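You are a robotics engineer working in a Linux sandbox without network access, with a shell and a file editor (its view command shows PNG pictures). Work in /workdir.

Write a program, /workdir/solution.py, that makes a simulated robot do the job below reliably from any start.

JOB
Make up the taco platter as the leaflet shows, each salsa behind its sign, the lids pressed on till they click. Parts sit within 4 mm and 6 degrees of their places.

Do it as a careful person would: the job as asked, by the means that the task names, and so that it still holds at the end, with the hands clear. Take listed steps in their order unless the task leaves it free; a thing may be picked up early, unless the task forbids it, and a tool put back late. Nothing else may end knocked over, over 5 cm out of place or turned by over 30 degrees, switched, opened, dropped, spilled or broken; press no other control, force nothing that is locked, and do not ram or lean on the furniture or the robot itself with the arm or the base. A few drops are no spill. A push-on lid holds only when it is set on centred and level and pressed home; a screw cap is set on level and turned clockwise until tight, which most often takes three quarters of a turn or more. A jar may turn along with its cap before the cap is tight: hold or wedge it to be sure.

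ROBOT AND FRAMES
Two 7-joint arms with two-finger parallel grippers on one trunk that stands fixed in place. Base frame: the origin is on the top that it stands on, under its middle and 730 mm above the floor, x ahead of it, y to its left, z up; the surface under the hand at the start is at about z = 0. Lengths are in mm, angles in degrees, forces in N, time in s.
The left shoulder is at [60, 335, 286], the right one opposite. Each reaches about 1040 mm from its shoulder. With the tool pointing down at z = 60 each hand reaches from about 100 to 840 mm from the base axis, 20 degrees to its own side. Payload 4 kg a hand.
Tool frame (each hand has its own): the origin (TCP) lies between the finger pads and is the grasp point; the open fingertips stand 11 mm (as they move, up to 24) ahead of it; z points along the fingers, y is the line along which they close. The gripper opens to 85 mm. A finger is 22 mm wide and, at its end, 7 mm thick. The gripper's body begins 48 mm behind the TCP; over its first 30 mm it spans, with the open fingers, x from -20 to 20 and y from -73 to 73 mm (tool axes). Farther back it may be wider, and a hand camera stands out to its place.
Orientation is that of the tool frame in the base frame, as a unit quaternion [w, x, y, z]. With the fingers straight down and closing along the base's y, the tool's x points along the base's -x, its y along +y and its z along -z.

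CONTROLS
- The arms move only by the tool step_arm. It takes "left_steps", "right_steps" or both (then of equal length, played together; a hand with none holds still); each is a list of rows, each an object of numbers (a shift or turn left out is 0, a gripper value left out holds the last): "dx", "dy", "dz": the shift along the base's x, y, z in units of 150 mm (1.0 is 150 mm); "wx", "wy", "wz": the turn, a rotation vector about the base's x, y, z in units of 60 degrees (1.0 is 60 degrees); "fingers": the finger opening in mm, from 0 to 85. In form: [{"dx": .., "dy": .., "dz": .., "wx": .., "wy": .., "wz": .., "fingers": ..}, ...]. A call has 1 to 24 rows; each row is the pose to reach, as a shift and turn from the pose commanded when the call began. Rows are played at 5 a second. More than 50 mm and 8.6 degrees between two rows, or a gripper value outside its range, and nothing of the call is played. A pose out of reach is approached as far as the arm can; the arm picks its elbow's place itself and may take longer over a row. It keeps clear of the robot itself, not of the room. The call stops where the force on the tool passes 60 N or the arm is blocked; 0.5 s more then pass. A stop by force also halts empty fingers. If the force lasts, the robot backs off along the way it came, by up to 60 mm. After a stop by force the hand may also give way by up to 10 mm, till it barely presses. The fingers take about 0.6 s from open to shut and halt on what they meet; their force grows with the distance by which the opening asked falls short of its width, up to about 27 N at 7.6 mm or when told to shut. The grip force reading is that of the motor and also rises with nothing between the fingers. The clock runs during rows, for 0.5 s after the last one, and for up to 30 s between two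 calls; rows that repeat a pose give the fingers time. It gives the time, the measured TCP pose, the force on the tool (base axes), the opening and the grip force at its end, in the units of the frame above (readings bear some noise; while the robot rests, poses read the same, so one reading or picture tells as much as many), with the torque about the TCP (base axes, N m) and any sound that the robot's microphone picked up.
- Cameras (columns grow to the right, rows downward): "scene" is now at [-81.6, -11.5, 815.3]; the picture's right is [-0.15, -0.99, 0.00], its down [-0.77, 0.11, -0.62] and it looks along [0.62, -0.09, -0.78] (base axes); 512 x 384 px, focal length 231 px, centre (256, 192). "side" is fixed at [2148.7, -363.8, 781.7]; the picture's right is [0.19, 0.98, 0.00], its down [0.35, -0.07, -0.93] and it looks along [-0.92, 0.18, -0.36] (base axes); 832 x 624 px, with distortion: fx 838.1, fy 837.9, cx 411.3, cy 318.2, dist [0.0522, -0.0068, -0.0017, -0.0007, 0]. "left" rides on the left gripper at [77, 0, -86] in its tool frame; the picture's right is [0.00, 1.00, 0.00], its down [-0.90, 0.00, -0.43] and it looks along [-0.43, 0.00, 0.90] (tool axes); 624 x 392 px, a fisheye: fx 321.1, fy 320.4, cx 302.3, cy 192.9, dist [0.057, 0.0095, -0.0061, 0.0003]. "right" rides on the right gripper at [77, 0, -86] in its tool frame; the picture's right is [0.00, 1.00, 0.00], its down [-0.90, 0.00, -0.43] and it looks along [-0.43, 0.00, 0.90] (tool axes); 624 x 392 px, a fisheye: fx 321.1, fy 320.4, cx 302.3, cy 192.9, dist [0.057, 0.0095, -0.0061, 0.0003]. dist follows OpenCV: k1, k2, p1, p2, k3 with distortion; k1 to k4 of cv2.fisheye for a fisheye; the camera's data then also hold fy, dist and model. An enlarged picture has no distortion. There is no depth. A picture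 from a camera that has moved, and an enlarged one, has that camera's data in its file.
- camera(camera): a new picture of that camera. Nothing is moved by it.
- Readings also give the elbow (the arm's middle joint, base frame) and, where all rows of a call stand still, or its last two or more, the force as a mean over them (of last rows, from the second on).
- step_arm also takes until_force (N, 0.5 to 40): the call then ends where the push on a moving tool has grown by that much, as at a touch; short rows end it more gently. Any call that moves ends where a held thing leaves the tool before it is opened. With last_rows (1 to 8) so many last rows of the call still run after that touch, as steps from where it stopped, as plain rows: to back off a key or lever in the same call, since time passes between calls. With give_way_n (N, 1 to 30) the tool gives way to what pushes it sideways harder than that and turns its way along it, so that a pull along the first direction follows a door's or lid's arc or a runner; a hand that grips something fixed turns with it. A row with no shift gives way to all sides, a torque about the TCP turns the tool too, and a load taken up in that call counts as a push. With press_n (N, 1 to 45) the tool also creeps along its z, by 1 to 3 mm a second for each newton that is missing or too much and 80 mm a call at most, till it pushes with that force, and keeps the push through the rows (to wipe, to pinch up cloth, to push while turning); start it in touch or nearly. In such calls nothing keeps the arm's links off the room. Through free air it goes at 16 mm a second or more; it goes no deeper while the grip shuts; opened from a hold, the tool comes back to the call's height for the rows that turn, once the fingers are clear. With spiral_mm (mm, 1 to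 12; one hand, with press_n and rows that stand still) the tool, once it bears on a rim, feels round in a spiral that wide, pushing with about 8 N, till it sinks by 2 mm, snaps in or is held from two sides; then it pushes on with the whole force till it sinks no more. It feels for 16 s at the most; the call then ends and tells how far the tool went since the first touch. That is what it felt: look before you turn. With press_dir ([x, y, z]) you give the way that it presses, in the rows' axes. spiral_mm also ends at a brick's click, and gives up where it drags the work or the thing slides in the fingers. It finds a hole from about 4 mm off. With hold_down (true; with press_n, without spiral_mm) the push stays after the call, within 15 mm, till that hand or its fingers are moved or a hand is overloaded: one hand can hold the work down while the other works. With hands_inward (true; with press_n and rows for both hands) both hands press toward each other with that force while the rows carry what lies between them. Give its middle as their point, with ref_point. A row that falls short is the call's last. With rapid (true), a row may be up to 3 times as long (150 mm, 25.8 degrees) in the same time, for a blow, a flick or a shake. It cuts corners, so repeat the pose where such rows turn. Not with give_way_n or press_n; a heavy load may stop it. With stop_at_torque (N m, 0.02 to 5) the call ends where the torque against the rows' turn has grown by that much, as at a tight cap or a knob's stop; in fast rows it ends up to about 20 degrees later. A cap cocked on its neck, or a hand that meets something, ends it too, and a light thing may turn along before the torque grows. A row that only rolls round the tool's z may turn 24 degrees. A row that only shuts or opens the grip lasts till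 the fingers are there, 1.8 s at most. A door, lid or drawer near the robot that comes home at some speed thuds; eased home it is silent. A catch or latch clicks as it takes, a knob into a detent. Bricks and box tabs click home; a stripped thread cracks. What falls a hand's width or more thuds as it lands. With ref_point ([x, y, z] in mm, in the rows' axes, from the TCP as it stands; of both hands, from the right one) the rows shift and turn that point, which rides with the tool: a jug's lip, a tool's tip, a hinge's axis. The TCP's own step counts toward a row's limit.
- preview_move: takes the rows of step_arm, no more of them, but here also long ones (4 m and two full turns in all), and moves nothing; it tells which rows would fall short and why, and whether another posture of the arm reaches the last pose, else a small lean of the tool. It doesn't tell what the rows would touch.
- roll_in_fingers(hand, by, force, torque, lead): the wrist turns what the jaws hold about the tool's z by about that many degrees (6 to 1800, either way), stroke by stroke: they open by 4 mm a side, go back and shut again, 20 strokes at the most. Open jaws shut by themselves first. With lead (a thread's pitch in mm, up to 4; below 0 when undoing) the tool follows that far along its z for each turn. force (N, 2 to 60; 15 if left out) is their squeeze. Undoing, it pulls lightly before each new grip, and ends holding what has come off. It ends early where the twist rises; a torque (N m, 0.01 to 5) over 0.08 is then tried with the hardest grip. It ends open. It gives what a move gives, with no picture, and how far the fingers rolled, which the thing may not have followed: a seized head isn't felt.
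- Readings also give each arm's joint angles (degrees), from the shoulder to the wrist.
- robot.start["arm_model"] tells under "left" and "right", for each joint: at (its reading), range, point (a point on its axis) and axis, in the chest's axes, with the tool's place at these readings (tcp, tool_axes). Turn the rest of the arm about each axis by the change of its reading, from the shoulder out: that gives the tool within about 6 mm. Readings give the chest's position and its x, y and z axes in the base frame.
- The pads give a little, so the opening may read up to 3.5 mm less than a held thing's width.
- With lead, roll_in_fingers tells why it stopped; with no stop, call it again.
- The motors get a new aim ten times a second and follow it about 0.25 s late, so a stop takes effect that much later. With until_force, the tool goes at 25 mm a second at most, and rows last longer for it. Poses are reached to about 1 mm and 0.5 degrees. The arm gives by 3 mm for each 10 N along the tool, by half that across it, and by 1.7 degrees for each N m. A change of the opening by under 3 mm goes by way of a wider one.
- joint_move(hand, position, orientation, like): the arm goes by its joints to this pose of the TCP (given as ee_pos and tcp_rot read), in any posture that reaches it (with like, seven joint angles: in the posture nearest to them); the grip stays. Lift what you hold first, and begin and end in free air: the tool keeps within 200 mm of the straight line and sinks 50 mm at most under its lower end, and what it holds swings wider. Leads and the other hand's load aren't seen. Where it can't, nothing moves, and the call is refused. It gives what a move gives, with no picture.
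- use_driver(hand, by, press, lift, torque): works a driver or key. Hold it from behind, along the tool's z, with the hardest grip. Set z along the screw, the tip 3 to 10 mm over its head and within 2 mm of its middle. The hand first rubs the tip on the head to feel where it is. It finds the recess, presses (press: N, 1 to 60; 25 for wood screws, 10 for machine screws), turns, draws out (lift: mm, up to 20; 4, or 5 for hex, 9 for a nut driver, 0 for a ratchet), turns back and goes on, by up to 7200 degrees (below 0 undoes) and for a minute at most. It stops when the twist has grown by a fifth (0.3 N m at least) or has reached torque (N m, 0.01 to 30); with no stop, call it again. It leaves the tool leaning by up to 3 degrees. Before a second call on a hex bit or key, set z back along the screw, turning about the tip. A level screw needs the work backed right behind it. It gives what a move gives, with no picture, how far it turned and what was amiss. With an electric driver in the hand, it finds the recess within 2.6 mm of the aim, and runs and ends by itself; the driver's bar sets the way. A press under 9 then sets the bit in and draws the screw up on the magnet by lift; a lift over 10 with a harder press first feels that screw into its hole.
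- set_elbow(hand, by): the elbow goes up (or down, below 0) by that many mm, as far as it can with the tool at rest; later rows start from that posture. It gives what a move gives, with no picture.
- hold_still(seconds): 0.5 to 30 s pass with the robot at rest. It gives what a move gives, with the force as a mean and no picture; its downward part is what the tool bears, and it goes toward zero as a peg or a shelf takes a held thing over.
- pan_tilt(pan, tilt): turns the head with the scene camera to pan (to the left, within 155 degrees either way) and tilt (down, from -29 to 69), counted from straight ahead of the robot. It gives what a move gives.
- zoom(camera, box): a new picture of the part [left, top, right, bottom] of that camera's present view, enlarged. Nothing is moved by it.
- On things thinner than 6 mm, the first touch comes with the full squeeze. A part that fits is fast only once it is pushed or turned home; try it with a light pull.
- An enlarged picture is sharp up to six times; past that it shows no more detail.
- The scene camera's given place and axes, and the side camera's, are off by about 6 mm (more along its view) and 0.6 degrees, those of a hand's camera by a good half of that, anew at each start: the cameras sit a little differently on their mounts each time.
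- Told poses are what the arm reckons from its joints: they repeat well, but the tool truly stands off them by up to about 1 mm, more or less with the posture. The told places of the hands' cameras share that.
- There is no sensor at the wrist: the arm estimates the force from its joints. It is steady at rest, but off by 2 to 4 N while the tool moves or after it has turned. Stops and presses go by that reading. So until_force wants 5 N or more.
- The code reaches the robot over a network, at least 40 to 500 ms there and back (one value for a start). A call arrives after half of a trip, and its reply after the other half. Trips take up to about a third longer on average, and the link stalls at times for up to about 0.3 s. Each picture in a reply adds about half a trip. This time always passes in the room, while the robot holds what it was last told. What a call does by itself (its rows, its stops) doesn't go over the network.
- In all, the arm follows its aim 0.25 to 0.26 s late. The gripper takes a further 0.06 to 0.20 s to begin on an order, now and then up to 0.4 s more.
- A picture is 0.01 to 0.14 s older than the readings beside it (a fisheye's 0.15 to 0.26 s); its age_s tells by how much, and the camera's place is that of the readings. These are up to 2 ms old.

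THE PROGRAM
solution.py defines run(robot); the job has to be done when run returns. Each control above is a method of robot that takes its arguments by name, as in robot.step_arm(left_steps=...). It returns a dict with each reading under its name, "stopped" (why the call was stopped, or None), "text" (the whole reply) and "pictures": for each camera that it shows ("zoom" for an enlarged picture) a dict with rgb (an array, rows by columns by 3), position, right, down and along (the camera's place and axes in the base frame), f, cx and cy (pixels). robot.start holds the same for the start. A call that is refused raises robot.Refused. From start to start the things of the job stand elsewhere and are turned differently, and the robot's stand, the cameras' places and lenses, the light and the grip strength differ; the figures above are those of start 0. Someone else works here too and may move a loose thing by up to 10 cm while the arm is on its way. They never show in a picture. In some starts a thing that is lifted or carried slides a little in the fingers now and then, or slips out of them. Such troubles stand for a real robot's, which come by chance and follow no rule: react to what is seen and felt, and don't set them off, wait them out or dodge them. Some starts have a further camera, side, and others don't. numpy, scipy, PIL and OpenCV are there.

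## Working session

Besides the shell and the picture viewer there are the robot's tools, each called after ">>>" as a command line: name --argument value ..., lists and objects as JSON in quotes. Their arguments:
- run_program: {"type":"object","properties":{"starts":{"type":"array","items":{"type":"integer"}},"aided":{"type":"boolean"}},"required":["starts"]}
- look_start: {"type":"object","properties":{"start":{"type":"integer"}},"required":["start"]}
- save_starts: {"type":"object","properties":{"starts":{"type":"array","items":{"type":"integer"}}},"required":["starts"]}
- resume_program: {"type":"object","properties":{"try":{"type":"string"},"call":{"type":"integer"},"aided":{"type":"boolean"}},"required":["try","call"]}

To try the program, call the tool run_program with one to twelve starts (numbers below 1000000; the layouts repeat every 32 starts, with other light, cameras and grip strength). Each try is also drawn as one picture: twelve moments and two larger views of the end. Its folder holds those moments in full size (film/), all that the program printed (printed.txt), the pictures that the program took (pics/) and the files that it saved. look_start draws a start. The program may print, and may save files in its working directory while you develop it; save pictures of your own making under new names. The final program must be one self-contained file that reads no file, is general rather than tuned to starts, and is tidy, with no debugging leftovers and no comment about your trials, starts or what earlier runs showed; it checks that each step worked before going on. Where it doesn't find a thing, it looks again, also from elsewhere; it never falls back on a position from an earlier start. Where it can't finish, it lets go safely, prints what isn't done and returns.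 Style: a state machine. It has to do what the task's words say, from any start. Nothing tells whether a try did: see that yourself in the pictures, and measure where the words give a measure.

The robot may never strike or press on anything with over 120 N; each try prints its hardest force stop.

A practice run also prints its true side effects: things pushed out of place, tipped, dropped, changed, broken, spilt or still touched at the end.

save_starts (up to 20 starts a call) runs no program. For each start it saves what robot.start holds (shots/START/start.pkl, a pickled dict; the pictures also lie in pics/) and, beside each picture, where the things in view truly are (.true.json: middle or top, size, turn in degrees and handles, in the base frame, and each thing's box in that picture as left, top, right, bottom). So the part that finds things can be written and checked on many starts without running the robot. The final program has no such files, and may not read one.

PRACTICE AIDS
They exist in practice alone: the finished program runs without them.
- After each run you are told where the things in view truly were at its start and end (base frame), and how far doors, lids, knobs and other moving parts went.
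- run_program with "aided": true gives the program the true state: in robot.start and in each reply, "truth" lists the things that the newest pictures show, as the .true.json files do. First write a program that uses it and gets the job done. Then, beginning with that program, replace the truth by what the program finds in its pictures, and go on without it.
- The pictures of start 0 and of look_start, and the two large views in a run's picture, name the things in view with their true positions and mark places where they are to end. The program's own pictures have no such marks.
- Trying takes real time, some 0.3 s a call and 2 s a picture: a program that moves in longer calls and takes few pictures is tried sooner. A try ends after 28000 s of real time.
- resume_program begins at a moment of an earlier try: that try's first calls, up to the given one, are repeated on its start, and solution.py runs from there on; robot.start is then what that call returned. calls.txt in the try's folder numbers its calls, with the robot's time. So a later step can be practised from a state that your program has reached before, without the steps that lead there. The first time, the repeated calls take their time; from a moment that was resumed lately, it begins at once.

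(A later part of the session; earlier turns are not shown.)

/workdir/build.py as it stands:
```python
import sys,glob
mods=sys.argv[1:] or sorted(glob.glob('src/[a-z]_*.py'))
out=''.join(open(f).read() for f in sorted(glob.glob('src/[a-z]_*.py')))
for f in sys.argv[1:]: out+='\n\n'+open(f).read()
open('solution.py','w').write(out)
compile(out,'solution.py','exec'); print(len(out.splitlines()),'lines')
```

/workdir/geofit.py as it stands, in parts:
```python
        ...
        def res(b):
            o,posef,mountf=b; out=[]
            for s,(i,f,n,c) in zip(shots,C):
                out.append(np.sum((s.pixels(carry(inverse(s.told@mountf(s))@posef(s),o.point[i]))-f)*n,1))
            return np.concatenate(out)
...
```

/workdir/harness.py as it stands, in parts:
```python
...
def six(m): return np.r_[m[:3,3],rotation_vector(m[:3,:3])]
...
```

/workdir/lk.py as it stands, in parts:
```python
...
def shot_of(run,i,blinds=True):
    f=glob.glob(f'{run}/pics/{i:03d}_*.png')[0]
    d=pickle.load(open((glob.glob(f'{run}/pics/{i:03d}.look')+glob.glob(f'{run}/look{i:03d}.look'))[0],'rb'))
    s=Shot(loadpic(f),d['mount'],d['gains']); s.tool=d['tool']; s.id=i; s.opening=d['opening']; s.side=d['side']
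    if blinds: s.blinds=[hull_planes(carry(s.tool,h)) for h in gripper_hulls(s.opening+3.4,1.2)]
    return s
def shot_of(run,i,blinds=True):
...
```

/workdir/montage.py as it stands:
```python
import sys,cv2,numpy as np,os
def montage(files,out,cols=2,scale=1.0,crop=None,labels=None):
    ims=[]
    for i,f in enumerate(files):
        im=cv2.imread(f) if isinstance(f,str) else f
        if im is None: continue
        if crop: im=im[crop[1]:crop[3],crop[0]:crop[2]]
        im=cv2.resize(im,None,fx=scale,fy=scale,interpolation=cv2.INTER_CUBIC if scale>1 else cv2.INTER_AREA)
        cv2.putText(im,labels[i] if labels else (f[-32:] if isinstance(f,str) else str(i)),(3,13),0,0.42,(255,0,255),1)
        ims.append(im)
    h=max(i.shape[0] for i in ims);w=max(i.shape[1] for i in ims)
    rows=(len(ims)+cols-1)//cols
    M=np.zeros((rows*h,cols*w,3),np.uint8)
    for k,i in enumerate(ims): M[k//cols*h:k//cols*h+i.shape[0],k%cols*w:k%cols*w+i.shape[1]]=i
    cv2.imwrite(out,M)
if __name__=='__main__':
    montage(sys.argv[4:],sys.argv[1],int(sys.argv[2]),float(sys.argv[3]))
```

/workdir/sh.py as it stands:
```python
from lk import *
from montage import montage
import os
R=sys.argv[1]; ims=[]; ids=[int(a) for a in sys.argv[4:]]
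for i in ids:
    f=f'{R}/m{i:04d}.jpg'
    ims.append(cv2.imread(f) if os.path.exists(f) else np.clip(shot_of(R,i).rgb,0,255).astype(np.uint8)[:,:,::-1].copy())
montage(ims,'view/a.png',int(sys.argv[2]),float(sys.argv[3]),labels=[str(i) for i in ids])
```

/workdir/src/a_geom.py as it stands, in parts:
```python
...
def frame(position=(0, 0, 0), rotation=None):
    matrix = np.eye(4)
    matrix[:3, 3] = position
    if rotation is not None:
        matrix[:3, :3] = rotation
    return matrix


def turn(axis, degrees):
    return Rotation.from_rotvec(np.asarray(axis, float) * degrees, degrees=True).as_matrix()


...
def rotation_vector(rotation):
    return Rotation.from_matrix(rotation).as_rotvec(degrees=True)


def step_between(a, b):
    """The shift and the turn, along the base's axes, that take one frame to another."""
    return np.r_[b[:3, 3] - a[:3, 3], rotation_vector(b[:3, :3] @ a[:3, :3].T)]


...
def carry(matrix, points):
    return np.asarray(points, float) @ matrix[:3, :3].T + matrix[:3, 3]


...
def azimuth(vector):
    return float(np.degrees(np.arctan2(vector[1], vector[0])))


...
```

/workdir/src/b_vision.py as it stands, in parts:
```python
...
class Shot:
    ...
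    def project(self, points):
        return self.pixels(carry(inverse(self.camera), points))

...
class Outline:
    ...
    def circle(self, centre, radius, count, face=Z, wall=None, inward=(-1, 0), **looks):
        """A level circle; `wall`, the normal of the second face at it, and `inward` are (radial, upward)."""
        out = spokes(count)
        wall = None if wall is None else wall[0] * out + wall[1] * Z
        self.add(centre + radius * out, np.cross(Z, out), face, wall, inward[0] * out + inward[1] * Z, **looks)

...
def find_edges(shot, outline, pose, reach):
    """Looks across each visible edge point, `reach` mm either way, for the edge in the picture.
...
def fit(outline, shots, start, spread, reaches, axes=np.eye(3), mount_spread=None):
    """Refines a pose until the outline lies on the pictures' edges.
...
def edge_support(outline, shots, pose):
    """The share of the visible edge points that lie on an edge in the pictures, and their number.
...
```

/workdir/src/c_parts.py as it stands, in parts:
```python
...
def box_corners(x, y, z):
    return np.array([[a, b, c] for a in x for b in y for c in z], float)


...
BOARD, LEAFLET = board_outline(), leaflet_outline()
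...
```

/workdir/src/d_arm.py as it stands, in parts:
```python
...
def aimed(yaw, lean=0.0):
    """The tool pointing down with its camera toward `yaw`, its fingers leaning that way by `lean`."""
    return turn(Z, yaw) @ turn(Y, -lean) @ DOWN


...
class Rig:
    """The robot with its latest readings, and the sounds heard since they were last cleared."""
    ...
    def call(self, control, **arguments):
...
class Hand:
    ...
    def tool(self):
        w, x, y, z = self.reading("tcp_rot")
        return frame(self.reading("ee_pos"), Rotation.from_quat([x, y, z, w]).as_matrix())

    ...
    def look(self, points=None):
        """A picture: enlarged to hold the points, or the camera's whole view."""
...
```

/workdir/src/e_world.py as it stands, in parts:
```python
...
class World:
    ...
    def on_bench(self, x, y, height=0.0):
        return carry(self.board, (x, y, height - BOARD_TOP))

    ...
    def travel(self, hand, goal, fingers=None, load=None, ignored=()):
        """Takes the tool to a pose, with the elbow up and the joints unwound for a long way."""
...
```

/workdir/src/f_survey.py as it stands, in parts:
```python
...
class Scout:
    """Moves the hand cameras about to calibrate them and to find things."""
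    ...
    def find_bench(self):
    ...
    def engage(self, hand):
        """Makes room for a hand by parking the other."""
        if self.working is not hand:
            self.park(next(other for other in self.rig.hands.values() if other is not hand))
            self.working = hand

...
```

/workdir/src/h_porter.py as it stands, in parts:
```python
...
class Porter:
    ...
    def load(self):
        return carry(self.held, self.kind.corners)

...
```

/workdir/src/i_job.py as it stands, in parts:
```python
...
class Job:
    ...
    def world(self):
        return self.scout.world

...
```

```bash
cd /workdir; cat c1.py geofit.py | head -80; head -40 runs/021_start38/dbg.txt; head -30 runs/021_start38/log.txt | cut -c1-230; nproc; free -g | head -2
```

```text
from lk import *
from montage import montage
from devlib import truth
R=sys.argv[1]; side=sys.argv[2]; ids=sorted(int(f.split('/')[-1][:-5]) for f in glob.glob(R+'/pics/*.look'))[:8]
S=[s for s in (shot_of(R,i) for i in ids) if s.side==side]; m=np.eye(4)
for s in S: s.mount=m
T=[t for t in pickle.load(open(f'{R}/pics/{ids[0]:03d}.look','rb'))['truth'] if 'board' in t['name']][0]; print(T)
start=frame((*T['centre'][:2],28),turn(Z,T['yaw']-90))
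b=fit(BOARD,S,start,(8,8,0.1,0.02,0.02,2),(8,6,5,4,3,2,2,1.2,1,0.8),mount_spread=(3,3,3,0.4,0.4,0.4))
print(b[:3,3],azimuth(b[:3,0]),m[:3,3],rotation_vector(m[:3,:3]),[round(edge_support(BOARD,[s],b)[0],2) for s in S])
last=pickle.load(open(sorted(glob.glob(R+'/pics/*.look'))[0],'rb'))
for i in sorted(int(f.split('/')[-1][:-5]) for f in glob.glob(R+'/pics/*.look'))[8:]:
    d=pickle.load(open(f'{R}/pics/{i:03d}.look','rb'))
    if d['side']==side: print('run mount',d['mount'][:3,3],rotation_vector(d['mount'][:3,:3])); break
montage([draw(s,BOARD,b) for s in S],'view/a.png',2,1.0)
import glob,sys,pickle
from devlib import loadpic
for f in sorted(glob.glob('/workdir/src/[a-z]_*.py')): exec(compile(open(f).read(),f,'exec'))
def draw(shot,outline,pose,scale=1,color=(255,0,255),img=None):
    img=shot.rgb.astype(np.uint8)[:,:,::-1].copy() if img is None else img
    idx=outline.showing(carry(inverse(pose),shot.camera[:3,3]))
    W=carry(pose,outline.point[idx])
    for pl in shot.blinds: W=W[~hidden_by(pl,shot.camera[:3,3],W)]
    for u in shot.project(W):
        if np.all(np.abs(u)<3000): cv2.circle(img,tuple(int(v) for v in np.round(u*8)),10,color,-1,cv2.LINE_AA,3)
    return img
def geofit(build,par,free,shots,reaches,verbose=True,cutmin=0.25):
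    """build(par)->(outline, posefn(shot), mountfn(shot)); free: name->sigma"""
    names=list(free); p0=dict(par); par=dict(par)
    for reach in reaches:
        o,posef,mountf=build(par); C=[]
        for s in shots:
            s.mount=mountf(s); C.append(find_edges(s,o,posef(s),reach))
        def res(b):
            o,posef,mountf=b; out=[]
            for s,(i,f,n,c) in zip(shots,C):
                out.append(np.sum((s.pixels(carry(inverse(s.told@mountf(s))@posef(s),o.point[i]))-f)*n,1))
            return np.concatenate(out)
        con=np.concatenate([c[3] for c in C]); w0=con**2/(con**2+8**2)
        r0=res(build(par)); J=[]
        for k in names:
            q=dict(par); q[k]+=0.02; J.append((res(build(q))-r0)/0.02)
        J=np.array(J).T; d=np.zeros(len(names)); S=np.array([free[k] for k in names]); off=np.array([par[k]-p0[k] for k in names])
        for it in range(8):
            r=r0+J@d; cut=max(cutmin,reach*0.35); w=w0/(1+(r/cut)**2)**2/0.5**2
            H=J.T@(J*w[:,None])+np.diag(1/S**2)
            d=-np.linalg.solve(H,J.T@(w*r0)+off/S**2)
        for k,v in zip(names,d): par[k]+=v
    r=r0+J@d
    if verbose:
        sd=np.sqrt(np.diag(np.linalg.inv(H)))
        print('n',len(r),'median',np.median(np.abs(r[con>6])).round(3),' '.join(f'{k}={par[k]:.2f}({s:.2f})' for k,s in zip(names,sd)))
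    o,posef,mountf=build(par)
    for s in shots: s.mount=mountf(s)
    return par,o,posef
def load(run,ids):
    out=[]
    for i in ids:
        f=glob.glob(f'{run}/pics/{i:03d}_*.png')[0]; s=Shot(loadpic(f)); s.id=i; out.append(s)
    return out
def show(shots,o,posef,out='view/a.png',cols=3,scale=1):
    from montage import montage
    montage([draw(s,o,posef(s)) for s in shots],out,cols,scale,labels=[str(s.id) for s in shots])
SURVEY @ 0 t 0
  measure 39 lid [-1.9 -1.2  0.  -0.  -0.  -0. ] merit 0.40 
  measure 41 lid [-2.2 -0.3 -0.1 -0.  -0.   0. ] merit 0.39 
  measure 43 lid [-0.9  0.5 -0.  -0.   0.  -0. ] merit 0.27 
  board [615.2 -73.9  28. ] ['red', 'green', 'orange', 'white'] [array([ 3.4, -1.5,  7.3]), array([-1.2,  1.7,  3.1])]
    rack [ 386. -447.   27.] 0 | steel taco rack d=[-0.  -0.4 -1.1] tilt 0.2/0
    rail [ 428. -100.   19.] 0 | black salsa rail d=[ 0.3  1.4 -0.2] tilt 0.1/0
    taco [ 656. -395.   37.] 0 | beef taco d=[ 1.3  0.1 -0.6] tilt 0.0/0
    taco [ 672. -530.   38.] 0 | beef taco d=[ 1.8  0.5 -0.4] tilt 0.0/0
    taco [ 656. -315.   37.] 0 | beef taco d=[ 0.8 -0.1 -0.5] tilt 0.1/0
    lime [ 563. -506.   24.] 0 | lime half d=[0.4 0.9 0.1] tilt 0.0/0
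    lime [ 530. -380.   24.] 0 | lime half d=[-0.2  0.5  0. ] tilt 0.0/0
    lid [426. 161.  18.] 0 
    lid [533. 148.  18.] 0 
    lid [517. 250.  18.] 0 
    lid [409. 247.  18.] 0 
    red cup [601. 235.  21.] 0 | red salsa cup d=[ -1.9  -2.4 -12. ] tilt 0.0/0
    green cup [734. 344.  33.] 0 | green salsa cup d=[ 3.   1.2 -0.1] tilt 0.0/0
    orange cup [531. 429.  21.] 0 | orange salsa cup d=[ 2.1 -0.5 -0. ] tilt 0.0/0
    white cup [628. 422.  21.] 0 | white salsa cup d=[3.1 0.8 0.1] tilt 0.0/0
    red sign [604. 341.  34.] 0 | red salsa sign d=[ 3.6  1.3 -0. ] tilt 0.0/0
    green sign [452. 340.  34.] 0 | green salsa sign d=[ 2.3 -0.  -0. ] tilt 0.0/0
    white sign [ 662. -510.   22.] 0 | beef taco d=[ -8.3  19.8 -16. ] tilt 0.0/0
CHOOSE @ 57 t 109 rack cpu 0.0
APPROACH @ 57 t 109
  measure 60 rack [ 0.3  0.3 -0.  -0.1  0.1  0.1] merit 0.34 | steel taco rack d=[ 0.4 -0.3 -1.1] tilt 0.1/0
  measure 63 rack [-0.3  0.1 -0.   0.   0.   0. ] merit 0.11 | steel taco rack d=[ 0.2 -0.1 -1.2] tilt 0.1/0
TAKE @ 63 t 117
  grip right lean -0.0 cost 0.1 0.0 0.0 9.0 9.0 rack
  width 35.3 43.2
PUT @ 68 t 126
  load 70 [-0.2  0.8  0.3 -0.1 -0.2 -0.1] sup 0.62 | steel taco rack d=[-0.2  1.3 -0.7] tilt 0.0/0
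  place [-1.5 -1.  -1.5 -0.   0.1  0. ] [  0.54 410.  ]
  load 72 [ 0.1  0.1  0.1  0.  -0.1 -0. ] sup 0.65 | steel taco rack d=[ 0.4  0.9 -1.3] tilt 0.1/0
  place [-1.6 -1.  -1.3 -0.   0.1  0. ] [  0.18 224.  ]
  seated [0.3 0.6 1.3] [ 0.6  2.3 -1.5] [0.3 0.6 1.3]  True
RELEASE @ 77 t 138
  measure 80 rack [-0.1  0.3  0.5 -0.2 -0.   0. ] merit 0.37 | steel taco rack d=[-0.2  1.2 -1.6] tilt 0.3/0
CHOOSE @ 80 t 141 rail cpu 0.0
APPROACH @ 80 t 141
1 1.2 step_arm l 3 {} [504.1, 202.0, 335.3] F [-1.3, -0.4, 1.2] w 85.2 0.1 elb [251. 391. 656.] j [-15.  29. -54.  74.  23.  87. 144.] None []
2 2.1 step_arm r 2 {} [443.1, -124.1, 335.6] F [-1.4, -1.7, -2.7] w 85.2 0.3 elb [ 206. -328.  681.] j [  3.  21. -37.  80.  12.  83. 140.] None []
3 7.3 step_arm r 22 {} [466.9, -342.7, 334.9] F [-0.3, -3.9, -2.0] w 85.2 0.1 elb [ 157. -343.  695.] j [-5. 14. -3. 86.  0. 81. 23.] None []
4 8.7 step_arm r 4 {} [470.5, -372.4, 334.9] F [1.3, -4.5, -2.0] w 85.2 0.0 elb [ 161. -344.  694.] j [-5. 14.  1. 85. -0. 81.  6.] None []
5 10.1 set_elbow l 0 {'by': 150} [504.4, 202.2, 335.5] F [-0.1, -1.0, 1.2] w 85.2 0.1 elb [229. 355. 670.] j [ -6.  24. -35.  75.  14.  85. 152.] None []
6 12.3 step_arm l 8 {} [491.4, 73.8, 244.2] F [0.1, -2.9, -0.3] w 85.2 0.1 elb [271. 276. 646.] j [ 16.  32. -24.  79.  13.  73.  94.] None []
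8 14.9 step_arm l 10 {} [534.6, -80.4, 244.4] F [-0.9, -3.2, 1.8] w 85.2 0.0 elb [313. 141. 564.] j [38. 49. -9. 44.  7. 88. 31.] None []
10 18.2 step_arm l 13 {} [472.3, -116.0, 245.5] F [-0.9, -3.6, 0.1] w 85.2 0.0 elb [185. 131. 635.] j [ 59.  34.  10.  74.   7.  58. -45.] None []
12 21.5 step_arm l 13 {} [522.1, 114.6, 244.5] F [-0.9, -3.3, 2.2] w 85.2 0.0 elb [234. 197. 645.] j [ 39.  31.  24.  78. -12.  74. -70.] None []
14 24.5 step_arm l 9 {} [470.0, 371.8, 334.9] F [-1.8, -3.6, 1.2] w 85.2 0.0 elb [163. 321. 694.] j [ 8. 14. 19. 86. -5. 81. 11.] None []
15 29.1 step_arm r 20 {} [497.5, -224.5, 244.5] F [0.2, -3.4, -1.1] w 85.2 0.1 elb [ 234. -352.  668.] j [ -5.  25. -27.  89.  12.  69. 111.] None []
17 31.7 step_arm r 10 {} [547.4, -64.9, 245.1] F [1.6, -4.7, -1.9] w 85.2 0.0 elb [ 295. -242.  624.] j [ 22.  37. -13.  67.   8.  77.  41.] None []
19 35.0 step_arm r 13 {} [477.8, -34.8, 245.7] F [0.3, -6.4, -1.4] w 85.2 0.0 elb [ 170. -233.  680.] j [ 44.  20.   4.  96.  10.  48. -35.] None []
21 38.2 step_arm r 13 {} [527.4, -265.3, 244.9] F [2.4, -5.0, -2.1] w 85.2 0.0 elb [ 233. -272.  665.] j [ 20.  25.  19.  86.  -9.  70. -55.] None []
23 41.5 step_arm r 10 {} [455.1, -74.5, 249.8] F [2.3, -5.8, -3.2] w 85.2 0.0 elb [ 238. -222.  651.] j [ 33.  30.   4.  78.  -6.  80. -27.] None []
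25 46.2 step_arm r 12 {} [457.2, -478.2, 294.8] F [-0.4, -4.0, -1.6] w 85.2 0.0 elb [ 242. -367.  664.] j [-10.  26.  17.  77.  -6.  90.   7.] None []
27 48.3 step_arm r 7 {} [660.6, -456.2, 309.4] F [0.6, -5.6, -3.9] w 85.2 0.0 elb [ 360. -373.  577.] j [ -7.  46.  16.  37. -11.  98.  -3.] None []
29 51.8 step_arm r 13 {} [398.9, -62.5, 309.2] F [1.8, -6.1, -1.6] w 85.2 0.1 elb [ 161. -257.  688.] j [ 38.  17.  -0.  85.   0.  77. -18.] None []
31 54.2 step_arm r 9 {} [470.0, -373.0, 334.9] F [0.1, -5.3, -3.0] w 85.2 0.1 elb [ 162. -326.  694.] j [ 6. 14. 16. 86. -4. 81. 10.] None []
32 57.6 step_arm l 13 {} [601.3, -65.1, 310.6] F [-1.1, -3.9, 0.9] w 85.2 0.0 elb [289. 142. 585.] j [ 40.  45.   8.  40.  -3.  84. -15.] None []
34 60.7 step_arm l 12 {} [454.9, 319.2, 295.3] F [-0.8, -5.4, 1.9] w 85.2 0.1 elb [214. 304. 677.] j [ 12.  22.  20.  84. -10.  87. -11.] None []
36 62.8 step_arm l 7 {} [658.8, 299.6, 308.7] F [0.0, -3.3, 0.9] w 85.2 0.0 elb [346. 288. 592.] j [  9.  43.  19.  43. -13.  95. -16.] None []
38 77.2 step_arm l 8 {} [524.3, 150.0, 155.1] F [-0.8, -3.0, 0.6] w 85.2 0.1 elb [269. 217. 634.] j [ 30.  34.  14.  89.  -9.  58. -13.] None []
40 78.9 step_arm l 4 {} [509.2, 247.0, 155.8] F [-1.2, -3.4, -0.6] w 85.2 0.1 elb [255. 252. 650.] j [ 23.  30.  19.  98. -12.  54. -20.] None []
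42 80.6 step_arm l 4 {} [400.3, 243.3, 155.4] F [0.7, -3.2, 1.9] w 85.2 0.0 elb [178. 270. 685.] j [ 30.  18.  20. 118.  -8.  46. -25.] None []
44 90.7 step_arm l 7 {} [470.3, 372.3, 335.3] F [-1.1, -2.0, 1.8] w 85.2 0.0 elb [165. 312. 693.] j [13. 14. 25. 86. -6. 81. 12.] None []
45 93.2 step_arm r 10 {} [385.1, -476.1, 308.9] F [-0.3, -2.6, -0.8] w 85.2 0.0 elb [ 116. -336.  703.] j [ -0.   7.  28.  99.  -4.  74. -31.] None []
47 95.6 step_arm r 8 {} [645.9, -474.9, 308.6] F [0.3, -5.9, -3.4] w 85.2 0.0 elb [ 356. -362.  583.] j [ -5.  45.  27.  41. -18.  97. -38.] None []
49 98.5 step_arm r 11 {} [413.2, -158.5, 295.3] F [0.6, -5.1, -3.1] w 85.2 0.1 elb [ 152. -281.  693.] j [ 31.  14.  19.  94. -16.  76. -69.] None []
51 101.3 step_arm r 11 {} [470.2, -372.1, 335.0] F [0.1, -4.6, -0.8] w 85.2 0.0 elb [ 165. -319.  693.] j [ 9. 14. 20. 85. -5. 81. 11.] None []
2
               total        used        free      shared  buff/cache   available
Mem:               3           0           3           0           0           3
```

```bash
cd /workdir; cat > c2.py <<'E'
from lk import *
import json
R=sys.argv[1]; side=sys.argv[2]; ids=sorted(int(f.split('/')[-1][:-5]) for f in glob.glob(R+'/pics/*.look'))[:8]
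S=[s for s in (shot_of(R,i) for i in ids) if s.side==side]; m=np.eye(4)
for s in S: s.mount=m
T=[t for t in pickle.load(open(f'{R}/pics/{ids[0]:03d}.look','rb'))['truth'] if 'board' in t['name']][0]; print(T)
start=frame((*T['centre'][:2],28),turn(Z,T['yaw']-90))
log={int(l.split()[0]):l for l in open(R+'/log.txt')}
for s in S:
    l=log[s.id-1]; p=np.array(eval('['+l.split('[')[1].split(']')[0]+']')); print(s.id,'moved since',s.tool[:3,3]-p, s.rgb.shape, s.focal)
for ms in ((3,3,3,.4,.4,.4),(6,6,6,1.5,1.5,1.5)):
    m[:]=np.eye(4)
    b=fit(BOARD,S,start,(8,8,0.1,0.02,0.02,2),(8,6,5,4,3,2,2,1.2,1,0.8),mount_spread=ms)
    print(b[:3,3],azimuth(b[:3,0]),m[:3,3],rotation_vector(m[:3,:3]),[round(edge_support(BOARD,[s],b)[0],2) for s in S])
for s in S:
    p=fit(BOARD,[s],b,(8,8,8,2,2,2),(4,3,2,2,1.2,1,0.8)); print(s.id,step_between(b,p),round(edge_support(BOARD,[s],p)[0],2))
E
python c2.py runs/021_start38 left; python c2.py runs/021_start38 right; python c2.py runs/021_start33 left; cat runs/021_start38/pics/$(ls runs/021_start38/pics | grep json | sed -n 6p); head -20 runs/021_start38/calls.txt | cut -c1-100
```

```text
{'name': 'serving board', 'centre': [615.0, -75.0, 28.0], 'size': [340.0, 220.0, 32.0], 'yaw': 90.0, 'tilt': 0, 'foot_top_z': [12.0, 44.0]}
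7 moved since [ 0.41 -0.22 -0.05] (624, 624, 3) [412.6 412.6]
9 moved since [1.35 0.04 0.38] (624, 624, 3) [578.1 578.1]
11 moved since [ 1.19  0.7  -0.02] (624, 624, 3) [462.3 462.3]
13 moved since [ 0.49  1.17 -0.14] (624, 624, 3) [479.1 479.1]
[617.5  -75.18  27.98] -0.07467815262322432 [ 3.44 -1.47  7.27] [ 0.11 -0.41 -0.09] [0.63, 0.55, 0.7, 0.74]
[617.47 -75.22  27.98] -0.08754104197797158 [ 3.54 -1.5   7.29] [ 0.11 -0.42 -0.08] [0.62, 0.56, 0.7, 0.75]
7 [-1.14  0.49  0.51 -0.34 -0.16  0.07] 0.78
9 [ 0.24 -0.05 -0.06 -0.52 -0.12 -0.21] 0.7
11 [-0.06 -0.38 -0.96 -0.07 -0.59  0.03] 0.75
13 [-0.14 -0.02 -0.21 -0.22 -0.34 -0.05] 0.79
{'name': 'serving board', 'centre': [615.0, -75.0, 28.0], 'size': [340.0, 220.0, 32.0], 'yaw': 90.0, 'tilt': 0, 'foot_top_z': [12.0, 44.0]}
16 moved since [-0.09 -0.02 -0.16] (624, 624, 3) [370.9 370.9]
18 moved since [-0.37 -0.46 -0.13] (624, 624, 3) [584.6 584.6]
20 moved since [-0.12 -0.15 -0.37] (624, 624, 3) [462.3 462.3]
22 moved since [-0.22  0.05  0.31] (624, 624, 3) [480.3 480.3]
[615.23 -73.93  27.97] 0.2572823183887087 [-1.21  1.72  3.08] [ 0.39  0.33 -0.25] [0.94, 0.28, 0.98, 0.9]
[615.22 -73.91  27.97] 0.2636321458252832 [-1.22  1.81  3.1 ] [ 0.4   0.33 -0.25] [0.94, 0.28, 0.98, 0.89]
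16 [-0.34 -0.33 -0.01  0.26 -0.02 -0.03] 0.98
18 [ 1.24 -0.1   0.66  0.41 -0.5  -0.04] 0.96
20 [ 0.08  0.04 -0.38 -0.14 -0.14  0.  ] 0.99
22 [ 0.24  0.78 -0.48 -0.01 -0.04 -0.07] 0.98
{'name': 'serving board', 'centre': [665.0, -25.0, 28.0], 'size': [340.0, 220.0, 32.0], 'yaw': 90.0, 'tilt': 0, 'foot_top_z': [12.0, 44.0]}
8 moved since [0.03 0.26 0.15] (624, 624, 3) [411.6 411.6]
10 moved since [-0.57  0.55  0.3 ] (624, 624, 3) [582.2 582.2]
12 moved since [-1.14  0.29 -0.27] (624, 624, 3) [462.8 462.8]
15 moved since [-0.75 -0.4  -0.05] (624, 624, 3) [481.8 481.8]
[664.34 -25.56  28.04] -0.1917934824436887 [-2.3  -0.88  3.13] [-0.07 -0.19  0.08] [0.94, 0.91, 0.99, 0.9]
[664.34 -25.56  28.04] -0.19248717619120398 [-2.29 -0.89  3.13] [-0.07 -0.19  0.08] [0.94, 0.91, 0.99, 0.9]
8 [-0.11  0.17  0.53  0.01  0.19  0.05] 0.95
10 [-0.08 -0.09 -0.35 -0.05  0.19 -0.03] 0.99
12 [ 0.05  0.03 -0.04  0.04  0.04 -0.04] 0.99
15 [-0.28  0.17  0.66 -0.15  0.01  0.01] 0.93
{"position": [555.2, -154.4, 330.4], "right": [-0.9653, -0.261, -0.0014], "down": [-0.2357, 0.8695, 0.4342], "along": [-0.1121, 0.4195, -0.9008], "f": 578.1, "cx": 433.5, "cy": 441.6, "age_s": 0.235}1 1.2 s step_arm
2 2.1 s step_arm
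3 7.3 s step_arm
4 8.7 s step_arm
5 10.1 s set_elbow
6 12.3 s step_arm
7 12.3 s zoom
8 14.9 s step_arm
9 15.0 s zoom
10 18.2 s step_arm
11 18.3 s zoom
12 21.5 s step_arm
13 21.5 s zoom
14 24.5 s step_arm
15 29.1 s step_arm
16 29.1 s zoom
17 31.7 s step_arm
18 31.8 s zoom
19 35.0 s step_arm
20 35.0 s zoom
```

```bash
cd /workdir; cat > t_settle.py <<'E'
def run(robot):
    rig=Rig(robot); sc=Scout(rig); sc.find_bench(); hand=rig.hands['left']; sc.engage(hand); world=sc.world; out=1
    sets=[[],[],[]]
    for x, y, yaw, lean in ((-120, 150, -135, 0), (-70, -10, -75, 0), (-140, -40, -10, 18), (-90, 190, 55, 0)):
        pose = frame(world.on_bench(x, out * y, 245), aimed(out * yaw, lean))
        world.travel(hand, pose, fingers=85)
        t0=rig.readings['t']; print('move',step_between(pose,hand.tool))
        for k in range(3):
            s=hand.look(carry(world.board, box_corners((-115, 115), (-175, 175), (0,)))); sets[k].append(s)
            print('  look',round(rig.readings['t']-t0,2),step_between(pose,s.tool),step_between(pose,hand.tool))
            rig.call('hold_still',seconds=0.5); print('  hold',round(rig.readings['t']-t0,2),step_between(pose,hand.tool))
    for S in sets:
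        hand.mount[:]=np.eye(4)
        b=fit(BOARD,S,frame((615,-75,28)),(8,8,0.1,0.02,0.02,2),(8,6,5,4,3,2,2,1.2,1,0.8),mount_spread=(3,3,3,.4,.4,.4))
        print(b[:3,3],azimuth(b[:3,0]),six(hand.mount),[round(edge_support(BOARD,[s],b)[0],2) for s in S])
E
python build.py harness.py t_settle.py
```

```text
2205 lines
```

>>> run_program --starts '[38]' --aided true

```text
start 38: the program ran to its end; ended at 35 s after 33 calls; force stops 0; side effects: none; picture: runs/022_start38/film.png
truly, at the start (base frame, mm): serving board middle [615.0, -75.0, 28.0], turned 90.0 degrees; steel taco rack middle [386.0, -447.0, 28.0], turned -115.0 degrees; black salsa rail middle [428.0, -101.0, 19.0], turned -89.0 degrees; beef taco middle [670.0, -530.0, 38.0], turned -92.0 degrees; beef taco middle [655.0, -395.0, 38.0], turned 90.0 degrees; beef taco middle [655.0, -315.0, 38.0], turned 90.0 degrees; lime half middle [563.0, -507.0, 24.0], turned 121.0 degrees; lime half middle [530.0, -380.0, 24.0], turned 90.0 degrees; red salsa cup middle [603.0, 237.0, 33.0], turned 128.0 degrees; red salsa sign middle [600.0, 340.0, 34.0], turned 90.0 degrees; green salsa cup middle [731.0, 343.0, 33.0], turned 51.0 degrees; green salsa sign middle [450.0, 340.0, 34.0], turned 90.0 degrees; orange salsa cup middle [529.0, 429.0, 21.0], turned -105.0 degrees; orange salsa sign middle [675.0, 340.0, 34.0], turned 90.0 degrees; white salsa cup middle [625.0, 421.0, 21.0], turned -7.0 degrees; white salsa sign middle [525.0, 340.0, 34.0], turned 90.0 degrees
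truly, at the end (base frame, mm): serving board middle [615.0, -75.0, 28.0], turned 90.0 degrees; steel taco rack middle [386.0, -447.0, 28.0], turned -115.0 degrees; black salsa rail middle [428.0, -101.0, 19.0], turned -89.0 degrees; beef taco middle [670.0, -530.0, 38.0], turned -92.0 degrees; beef taco middle [655.0, -395.0, 38.0], turned 90.0 degrees; beef taco middle [655.0, -315.0, 38.0], turned 90.0 degrees; lime half middle [563.0, -507.0, 24.0], turned 121.0 degrees; lime half middle [530.0, -380.0, 24.0], turned 90.0 degrees; red salsa cup middle [603.0, 237.0, 33.0], turned 128.0 degrees; red salsa sign middle [600.0, 340.0, 34.0], turned 90.0 degrees; green salsa cup middle [731.0, 343.0, 33.0], turned 51.0 degrees; green salsa sign middle [450.0, 340.0, 34.0], turned 90.0 degrees; orange salsa cup middle [529.0, 429.0, 21.0], turned -105.0 degrees; orange salsa sign middle [675.0, 340.0, 34.0], turned 90.0 degrees; white salsa cup middle [625.0, 421.0, 21.0], turned -7.0 degrees; white salsa sign middle [525.0, 340.0, 34.0], turned 90.0 degrees
move [-0.9  -0.5  -0.8   0.12  0.3  -0.08]
  look 0.0 [-0.31 -0.75 -0.69  0.13  0.21 -0.06] [-0.9  -0.5  -0.8   0.12  0.3  -0.08]
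  hold 1.1 [-0.7  -0.4  -0.5   0.02  0.26 -0.08]
  look 1.1 [-0.21 -0.66 -0.39  0.08  0.18 -0.1 ] [-0.7  -0.4  -0.5   0.02  0.26 -0.08]
  hold 2.3 [-0.7  -0.4  -0.6   0.02  0.26 -0.08]
  look 2.3 [-0.22 -0.65 -0.49  0.09  0.18 -0.1 ] [-0.7  -0.4  -0.6   0.02  0.26 -0.08]
  hold 3.4 [-0.7  -0.4  -0.5   0.02  0.26 -0.08]
move [-0.2 -0.6 -0.3  0.   0.  -0.3]
  look 0.0 [ 1.1  -0.43 -0.23 -0.02  0.02 -0.32] [-0.2 -0.6 -0.3  0.   0.  -0.3]
  hold 1.2 [-0.3  -0.4  -0.4  -0.16 -0.02 -0.05]
  look 1.2 [ 0.99 -0.21 -0.21 -0.    0.02  0.01] [-0.3  -0.4  -0.4  -0.16 -0.02 -0.05]
  hold 2.3 [-0.3  -0.4  -0.4  -0.16 -0.02 -0.05]
  look 2.3 [ 0.99 -0.21 -0.21 -0.    0.02  0.01] [-0.3  -0.4  -0.4  -0.16 -0.02 -0.05]
  hold 3.5 [-0.3  -0.4  -0.4  -0.16 -0.02 -0.05]
move [-0.1   0.   -0.3  -0.28 -0.11 -0.03]
  look 0.0 [ 1.22  0.98  0.09 -0.23 -0.1  -0.05] [-0.1   0.   -0.3  -0.28 -0.11 -0.03]
  hold 1.2 [ 0.1   0.   -0.4  -0.17 -0.12 -0.01]
  look 1.2 [ 1.4   1.04  0.1  -0.21 -0.09 -0.08] [ 0.1   0.   -0.4  -0.17 -0.12 -0.01]
  hold 2.3 [ 0.1   0.   -0.4  -0.17 -0.12 -0.01]
  look 2.3 [ 1.41  1.02  0.1  -0.22 -0.09 -0.08] [ 0.1   0.   -0.4  -0.17 -0.12 -0.01]
  hold 3.5 [ 0.1   0.   -0.4  -0.17 -0.12 -0.01]
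move [ 0.7  -0.4   0.1   0.    0.    0.03]
  look 0.0 [1.26 0.97 0.31 0.02 0.04 0.07] [ 0.7  -0.4   0.1   0.    0.    0.03]
  hold 1.2 [ 0.6   0.   -0.2   0.1   0.05  0.03]
  look 1.2 [ 1.14  1.43 -0.04  0.08  0.07  0.  ] [ 0.6   0.   -0.2   0.1   0.05  0.03]
  hold 2.3 [ 0.6   0.   -0.1   0.1   0.05  0.03]
  look 2.3 [ 1.15  1.42 -0.04  0.08  0.07  0.01] [ 0.6   0.   -0.1   0.1   0.05  0.03]
  hold 3.5 [ 0.6   0.   -0.1   0.1   0.05  0.03]
[617.8  -75.68  27.98] -0.03528996634060382 [ 4.75 -1.32  7.86  0.29 -0.67 -0.2 ] [0.42, 0.55, 0.48, 0.76]
[617.45 -74.51  27.99] 0.11760708506468041 [ 4.06 -2.3   7.3  -0.08 -0.54 -0.21] [0.73, 0.61, 0.67, 0.63]
[617.43 -74.5   27.99] 0.11318262504877881 [ 4.08 -2.17  7.33 -0.06 -0.54 -0.21] [0.74, 0.6, 0.64, 0.6]
```

```bash
cd /workdir; cat > c3.py <<'E'
from lk import *
import json
for R in sorted(glob.glob('runs/021_start*')):
    log={int(l.split()[0]):l for l in open(R+'/log.txt')}
    looks=sorted(glob.glob(f'{R}/pics/*.look'),key=lambda f:int(f.split('/')[-1][:-5]))
    pics=sorted([f for f in glob.glob(f'{R}/pics/*.json') if 'scene' not in f and 'side' not in f and 'true' not in f],key=lambda f:int(f.split('/')[-1].split('_')[0]))[-len(looks):]
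    D={'l':[],'r':[]}
    for lf,pf in zip(looks,pics):
        i=int(lf.split('/')[-1][:-5]); j=json.load(open(pf)); side=pickle.load(open(lf,'rb'))['side'][0]
        if i-1 not in log or log[i-1].split()[3]!=side: continue
        l=log[i-1]; p=np.array(eval('['+l.split('} [')[1].split(']')[0]+']'))
        D[side].append((p-j['position'],np.column_stack([j['right'],j['down'],j['along']]),p))
    for side,d in D.items():
        A=np.vstack([np.hstack([r,np.eye(3)]) for _,r,_ in d]); y=np.concatenate([v for v,_,_ in d])
        x=np.linalg.lstsq(A,y,rcond=None)[0]; res=(A@x-y).reshape(-1,3)
        x0=np.linalg.lstsq(A[:,:3],y,rcond=None)[0]; res0=(A[:,:3]@x0-y).reshape(-1,3)
        print(R[-2:],side,len(d),'c',x[:3],'b',x[3:],'rms',res.std(0),'| no b',x0,np.sqrt((res0**2).mean(0)))
E
python c3.py
```

```text
33 l 86 c [ -0.04  32.23 110.84] b [ 0.5  -0.1   0.02] rms [0.16 0.18 0.21] | no b [ -0.    31.82 110.8 ] [0.29 0.22 0.25]
33 r 83 c [ -0.12  32.12 111.  ] b [-0.09 -0.04 -0.19] rms [0.16 0.18 0.19] | no b [ -0.1   32.14 111.2 ] [0.17 0.19 0.19]
35 l 44 c [  0.09  32.12 111.13] b [-0.44 -0.49  0.3 ] rms [0.21 0.29 0.31] | no b [  0.36  32.31 110.87] [0.46 0.52 0.31]
35 r 82 c [  0.03  32.05 111.18] b [-0.04  0.16 -0.16] rms [0.19 0.24 0.25] | no b [ -0.09  32.03 111.34] [0.2  0.26 0.25]
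36 l 82 c [ -0.23  32.15 110.73] b [-0.28  0.45 -0.06] rms [0.21 0.18 0.21] | no b [ -0.58  32.46 110.85] [0.27 0.22 0.21]
36 r 78 c [ -0.13  32.12 111.1 ] b [ 0.09 -0.15 -0.21] rms [0.19 0.21 0.19] | no b [  0.01  32.01 111.27] [0.21 0.22 0.19]
38 l 116 c [ -0.08  32.27 110.77] b [-0.5  -0.57  0.02] rms [0.15 0.17 0.18] | no b [  0.27  32.41 110.76] [0.49 0.5  0.19]
38 r 64 c [ -0.08  32.19 111.01] b [ 0.13  0.13 -0.33] rms [0.18 0.16 0.22] | no b [ -0.19  31.97 111.27] [0.21 0.17 0.22]
44 l 44 c [  0.08  32.06 109.25] b [0.02 0.58 0.41] rms [0.19 0.22 0.21] | no b [ -0.13  32.22 108.88] [0.23 0.57 0.21]
44 r 54 c [  0.04  32.15 110.87] b [-0.18 -0.17 -0.29] rms [0.2  0.27 0.26] | no b [  0.06  32.15 111.21] [0.23 0.3  0.26]
52 l 113 c [ -0.03  32.22 110.8 ] b [ 0.22 -0.5   0.06] rms [0.21 0.23 0.23] | no b [  0.2   32.02 110.66] [0.33 0.42 0.23]
52 r 57 c [  0.    33.07 110.93] b [-0.14  0.01 -0.29] rms [0.22 0.2  0.24] | no b [ -0.03  33.04 111.24] [0.25 0.2  0.24]
```

```bash
cd /workdir; cat >> c2.py <<'E'
from montage import montage
s=S[1]; p=fit(BOARD,[s],b,(8,8,8,2,2,2),(4,3,2,2,1.2,1,0.8))
idx,found,normal,con=find_edges(s,BOARD,p,1.5); gap=np.sum((s.project(carry(p,BOARD.point[idx]))-found)*normal,1)
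img=cv2.resize(np.clip(s.rgb,0,255).astype(np.uint8)[:,:,::-1],None,fx=2,fy=2,interpolation=cv2.INTER_CUBIC)
for u,g,c in zip(s.project(carry(p,BOARD.point[idx])),gap,con):
    cv2.circle(img,tuple(int(v) for v in np.round((u*2+0.5)*8)),10,(0,0,255) if abs(g)>0.6 else (255,0,0) if c<8 else (0,255,0),-1,cv2.LINE_AA,3)
cv2.imwrite('view/a.png',img)
E
python c2.py runs/021_start38 left >/dev/null
```

```text
(no output)
```

View /workdir/view/a.png

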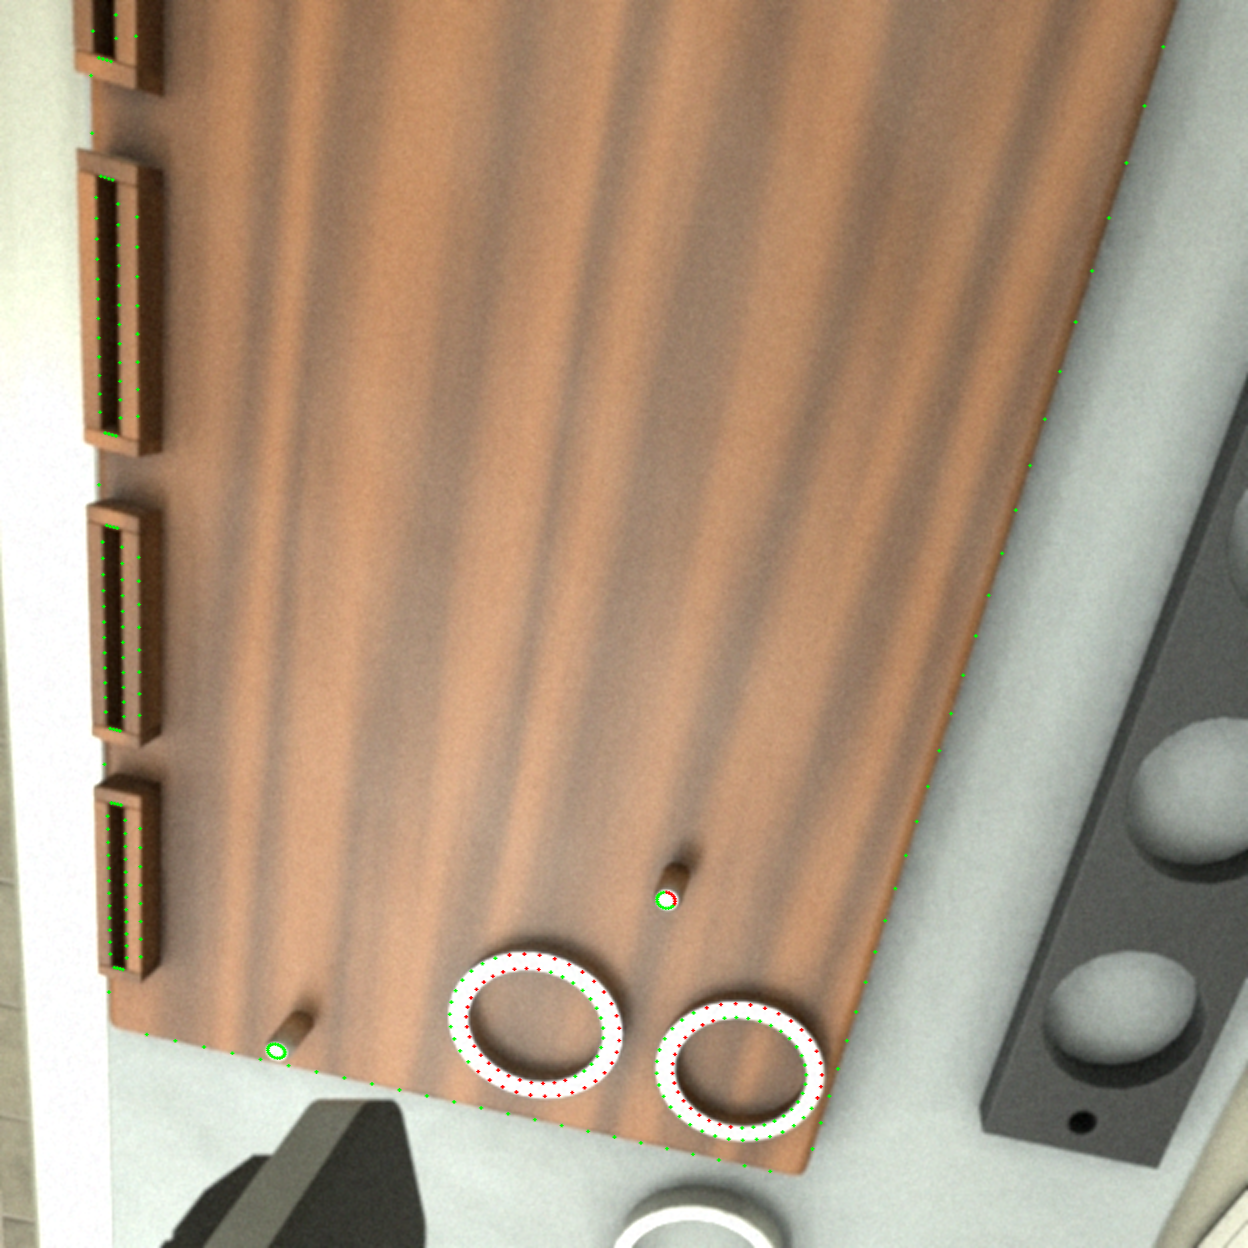

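```bash
cd /workdir; grep -n -B3 "not seen where" runs/021_start38/dbg.txt | cut -c1-150 | head -50; grep -n -B3 "SETBACK" runs/021_start35/dbg.txt | cut -c1-150 | head -40
```

```text
153-APPROACH @ 234 t 341
154-  measure 236 green cup [-2.2  1.7  0.1  0.   0.  -0. ] merit 0.50 | green salsa cup d=[0.7 2.8 0. ] tilt 0.0/0
155-  measure 239 green cup [0. 0. 0. 0. 0. 0.] merit -0.11 | green salsa cup d=[0.7 2.8 0. ] tilt 0.0/0
156:  SETBACK the green cup is not seen where it was
--
172-  load 260 [-0. -0.  0.  0.  0. -0.] sup 0.82 | green salsa cup d=[3.9 1.8 2. ] tilt 0.2/7
173-  place [-0.9  0.3 -0.   0.  -0.  -0. ] [ 0.19 86.  ]
174-  load 262 [-0. -0. -0.  0.  0. -0.] sup 0.82 | green salsa cup d=[4.8 0.9 1.4] tilt 0.2/7
175:  SETBACK the place of the green cup is not seen where it was
--
206-  width 52.7 42.1
207-PUT @ 310 t 452
208-  load 312 [-0.5  0.   0.5  0.  -0.3  0. ] sup 0.74 | orange salsa cup d=[2.5 0.2 1.9] tilt 0.3/1
209:  SETBACK the place of the orange cup is not seen where it was
--
221-  width 53.3 41.7
222-PUT @ 340 t 508
223-  load 344 [ 0.1 -0.1 -0.8 -0.  -1.6  0. ] sup 0.85 | orange salsa cup d=[ 1.9  1.9 -0.8] tilt 1.7/1
224:  SETBACK the place of the orange cup is not seen where it was
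--
235-  width 52.7 41.7
236-PUT @ 388 t 593
237-  load 390 [-0.5 -0.4  0.5  0.  -0.1  0. ] sup 0.68 | orange salsa cup d=[ 1.6 -0.1  1.9] tilt 0.1/0
238:  SETBACK the place of the orange cup is not seen where it was
--
250-  width 52.7 41.2
251-PUT @ 415 t 642
252-  load 417 [-0.6 -0.3  0.5  0.1 -0.4  0. ] sup 0.71 | orange salsa cup d=[ 2.1 -0.2  1.9] tilt 0.1/1
253:  SETBACK the place of the orange cup is not seen where it was
--
265-  width 53.3 42.0
266-PUT @ 443 t 695
267-  load 446 [ 0.3 -0.2 -0.7  0.1 -1.9 -0. ] sup 0.80 | orange salsa cup d=[ 2.9  1.8 -0.7] tilt 2.0/1
268:  SETBACK the place of the orange cup is not seen where it was
--
282-  load 491 [-0.6 -0.1  0.3  0.1 -0.4 -0. ] sup 0.74 | orange salsa cup d=[2.  0.4 1.6] tilt 0.3/1
283-  place [ 1.4 -0.4  0.   0.   0.  -0.3] [  0.21 126.  ]
284-  load 493 [-0.  -0.1  0.1  0.  -0.1 -0. ] sup 0.75 | orange salsa cup d=[ 2.5 -0.   1.7] tilt 0.3/1
285:  SETBACK the place of the orange cup is not seen where it was
--
291-CHOOSE @ 508 t 814 orange cup cpu 1.5
292-APPROACH @ 508 t 814
293-  measure 512 orange cup [0. 0. 0. 0. 0. 0.] merit -0.48 | orange salsa cup d=[ 1.   2.4 -0.1] tilt 0.0/0
294:  SETBACK the orange cup is not seen where it was
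--
306-  width 52.7 41.9
307-PUT @ 543 t 874
308-  load 545 [-0.7 -0.2  0.9  0.1 -0.1  0. ] sup 0.70 | orange salsa cup d=[2.6 0.1 2.2] tilt 0.2/1
309:  SETBACK the place of the orange cup is not seen where it was
--
139-  place [ 0.2 -1.4  0.4 -0.  -0.   0.2] [ 0.33 69.  ]
140-  load 209 [-0.   0.   0.3 -0.  -0.   0. ] sup 0.88 | red salsa cup d=[0.5 0.5 1.7] tilt 0.0/0
141-  place [ 0.2 -1.6  0.3 -0.  -0.   0.2] [ 0.24 70.  ]
142:  SETBACK the left arm fell short
143-RECOVER @ 211 t 410
144-SEARCH @ 216 t 422
145:  SETBACK the red cup is not in sight
--
147-RECOVER @ 234 t 460
148-CHOOSE @ 236 t 468 red cup cpu 0.0
149-SEARCH @ 236 t 468
150:  SETBACK the red cup is not in sight
--
152-RECOVER @ 252 t 505
153-CHOOSE @ 254 t 514 red cup cpu 0.0
154-SEARCH @ 254 t 514
155:  SETBACK the red cup is not in sight
--
157-RECOVER @ 268 t 540
158-CHOOSE @ 270 t 546 red cup cpu 0.0
159-SEARCH @ 270 t 546
160:  SETBACK the red cup is not in sight
--
162-RECOVER @ 284 t 572
163-CHOOSE @ 286 t 579 red cup cpu 0.0
164-SEARCH @ 286 t 579
165:  SETBACK the red cup is not in sight
--
167-RECOVER @ 301 t 614
168-CHOOSE @ 303 t 622 red cup cpu 0.0
169-SEARCH @ 303 t 622
170:  SETBACK the red cup is not in sight
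--
172-RECOVER @ 317 t 645
173-CHOOSE @ 319 t 651 red cup cpu 0.0
174-SEARCH @ 319 t 651
175:  SETBACK the red cup is not in sight
--
177-RECOVER @ 333 t 677
178-CHOOSE @ 335 t 684 red cup cpu 0.0
```

```bash
cd /workdir; python sh.py runs/021_start38 3 0.75 239 260 262 312 491 512
```

```text
(no output)
```

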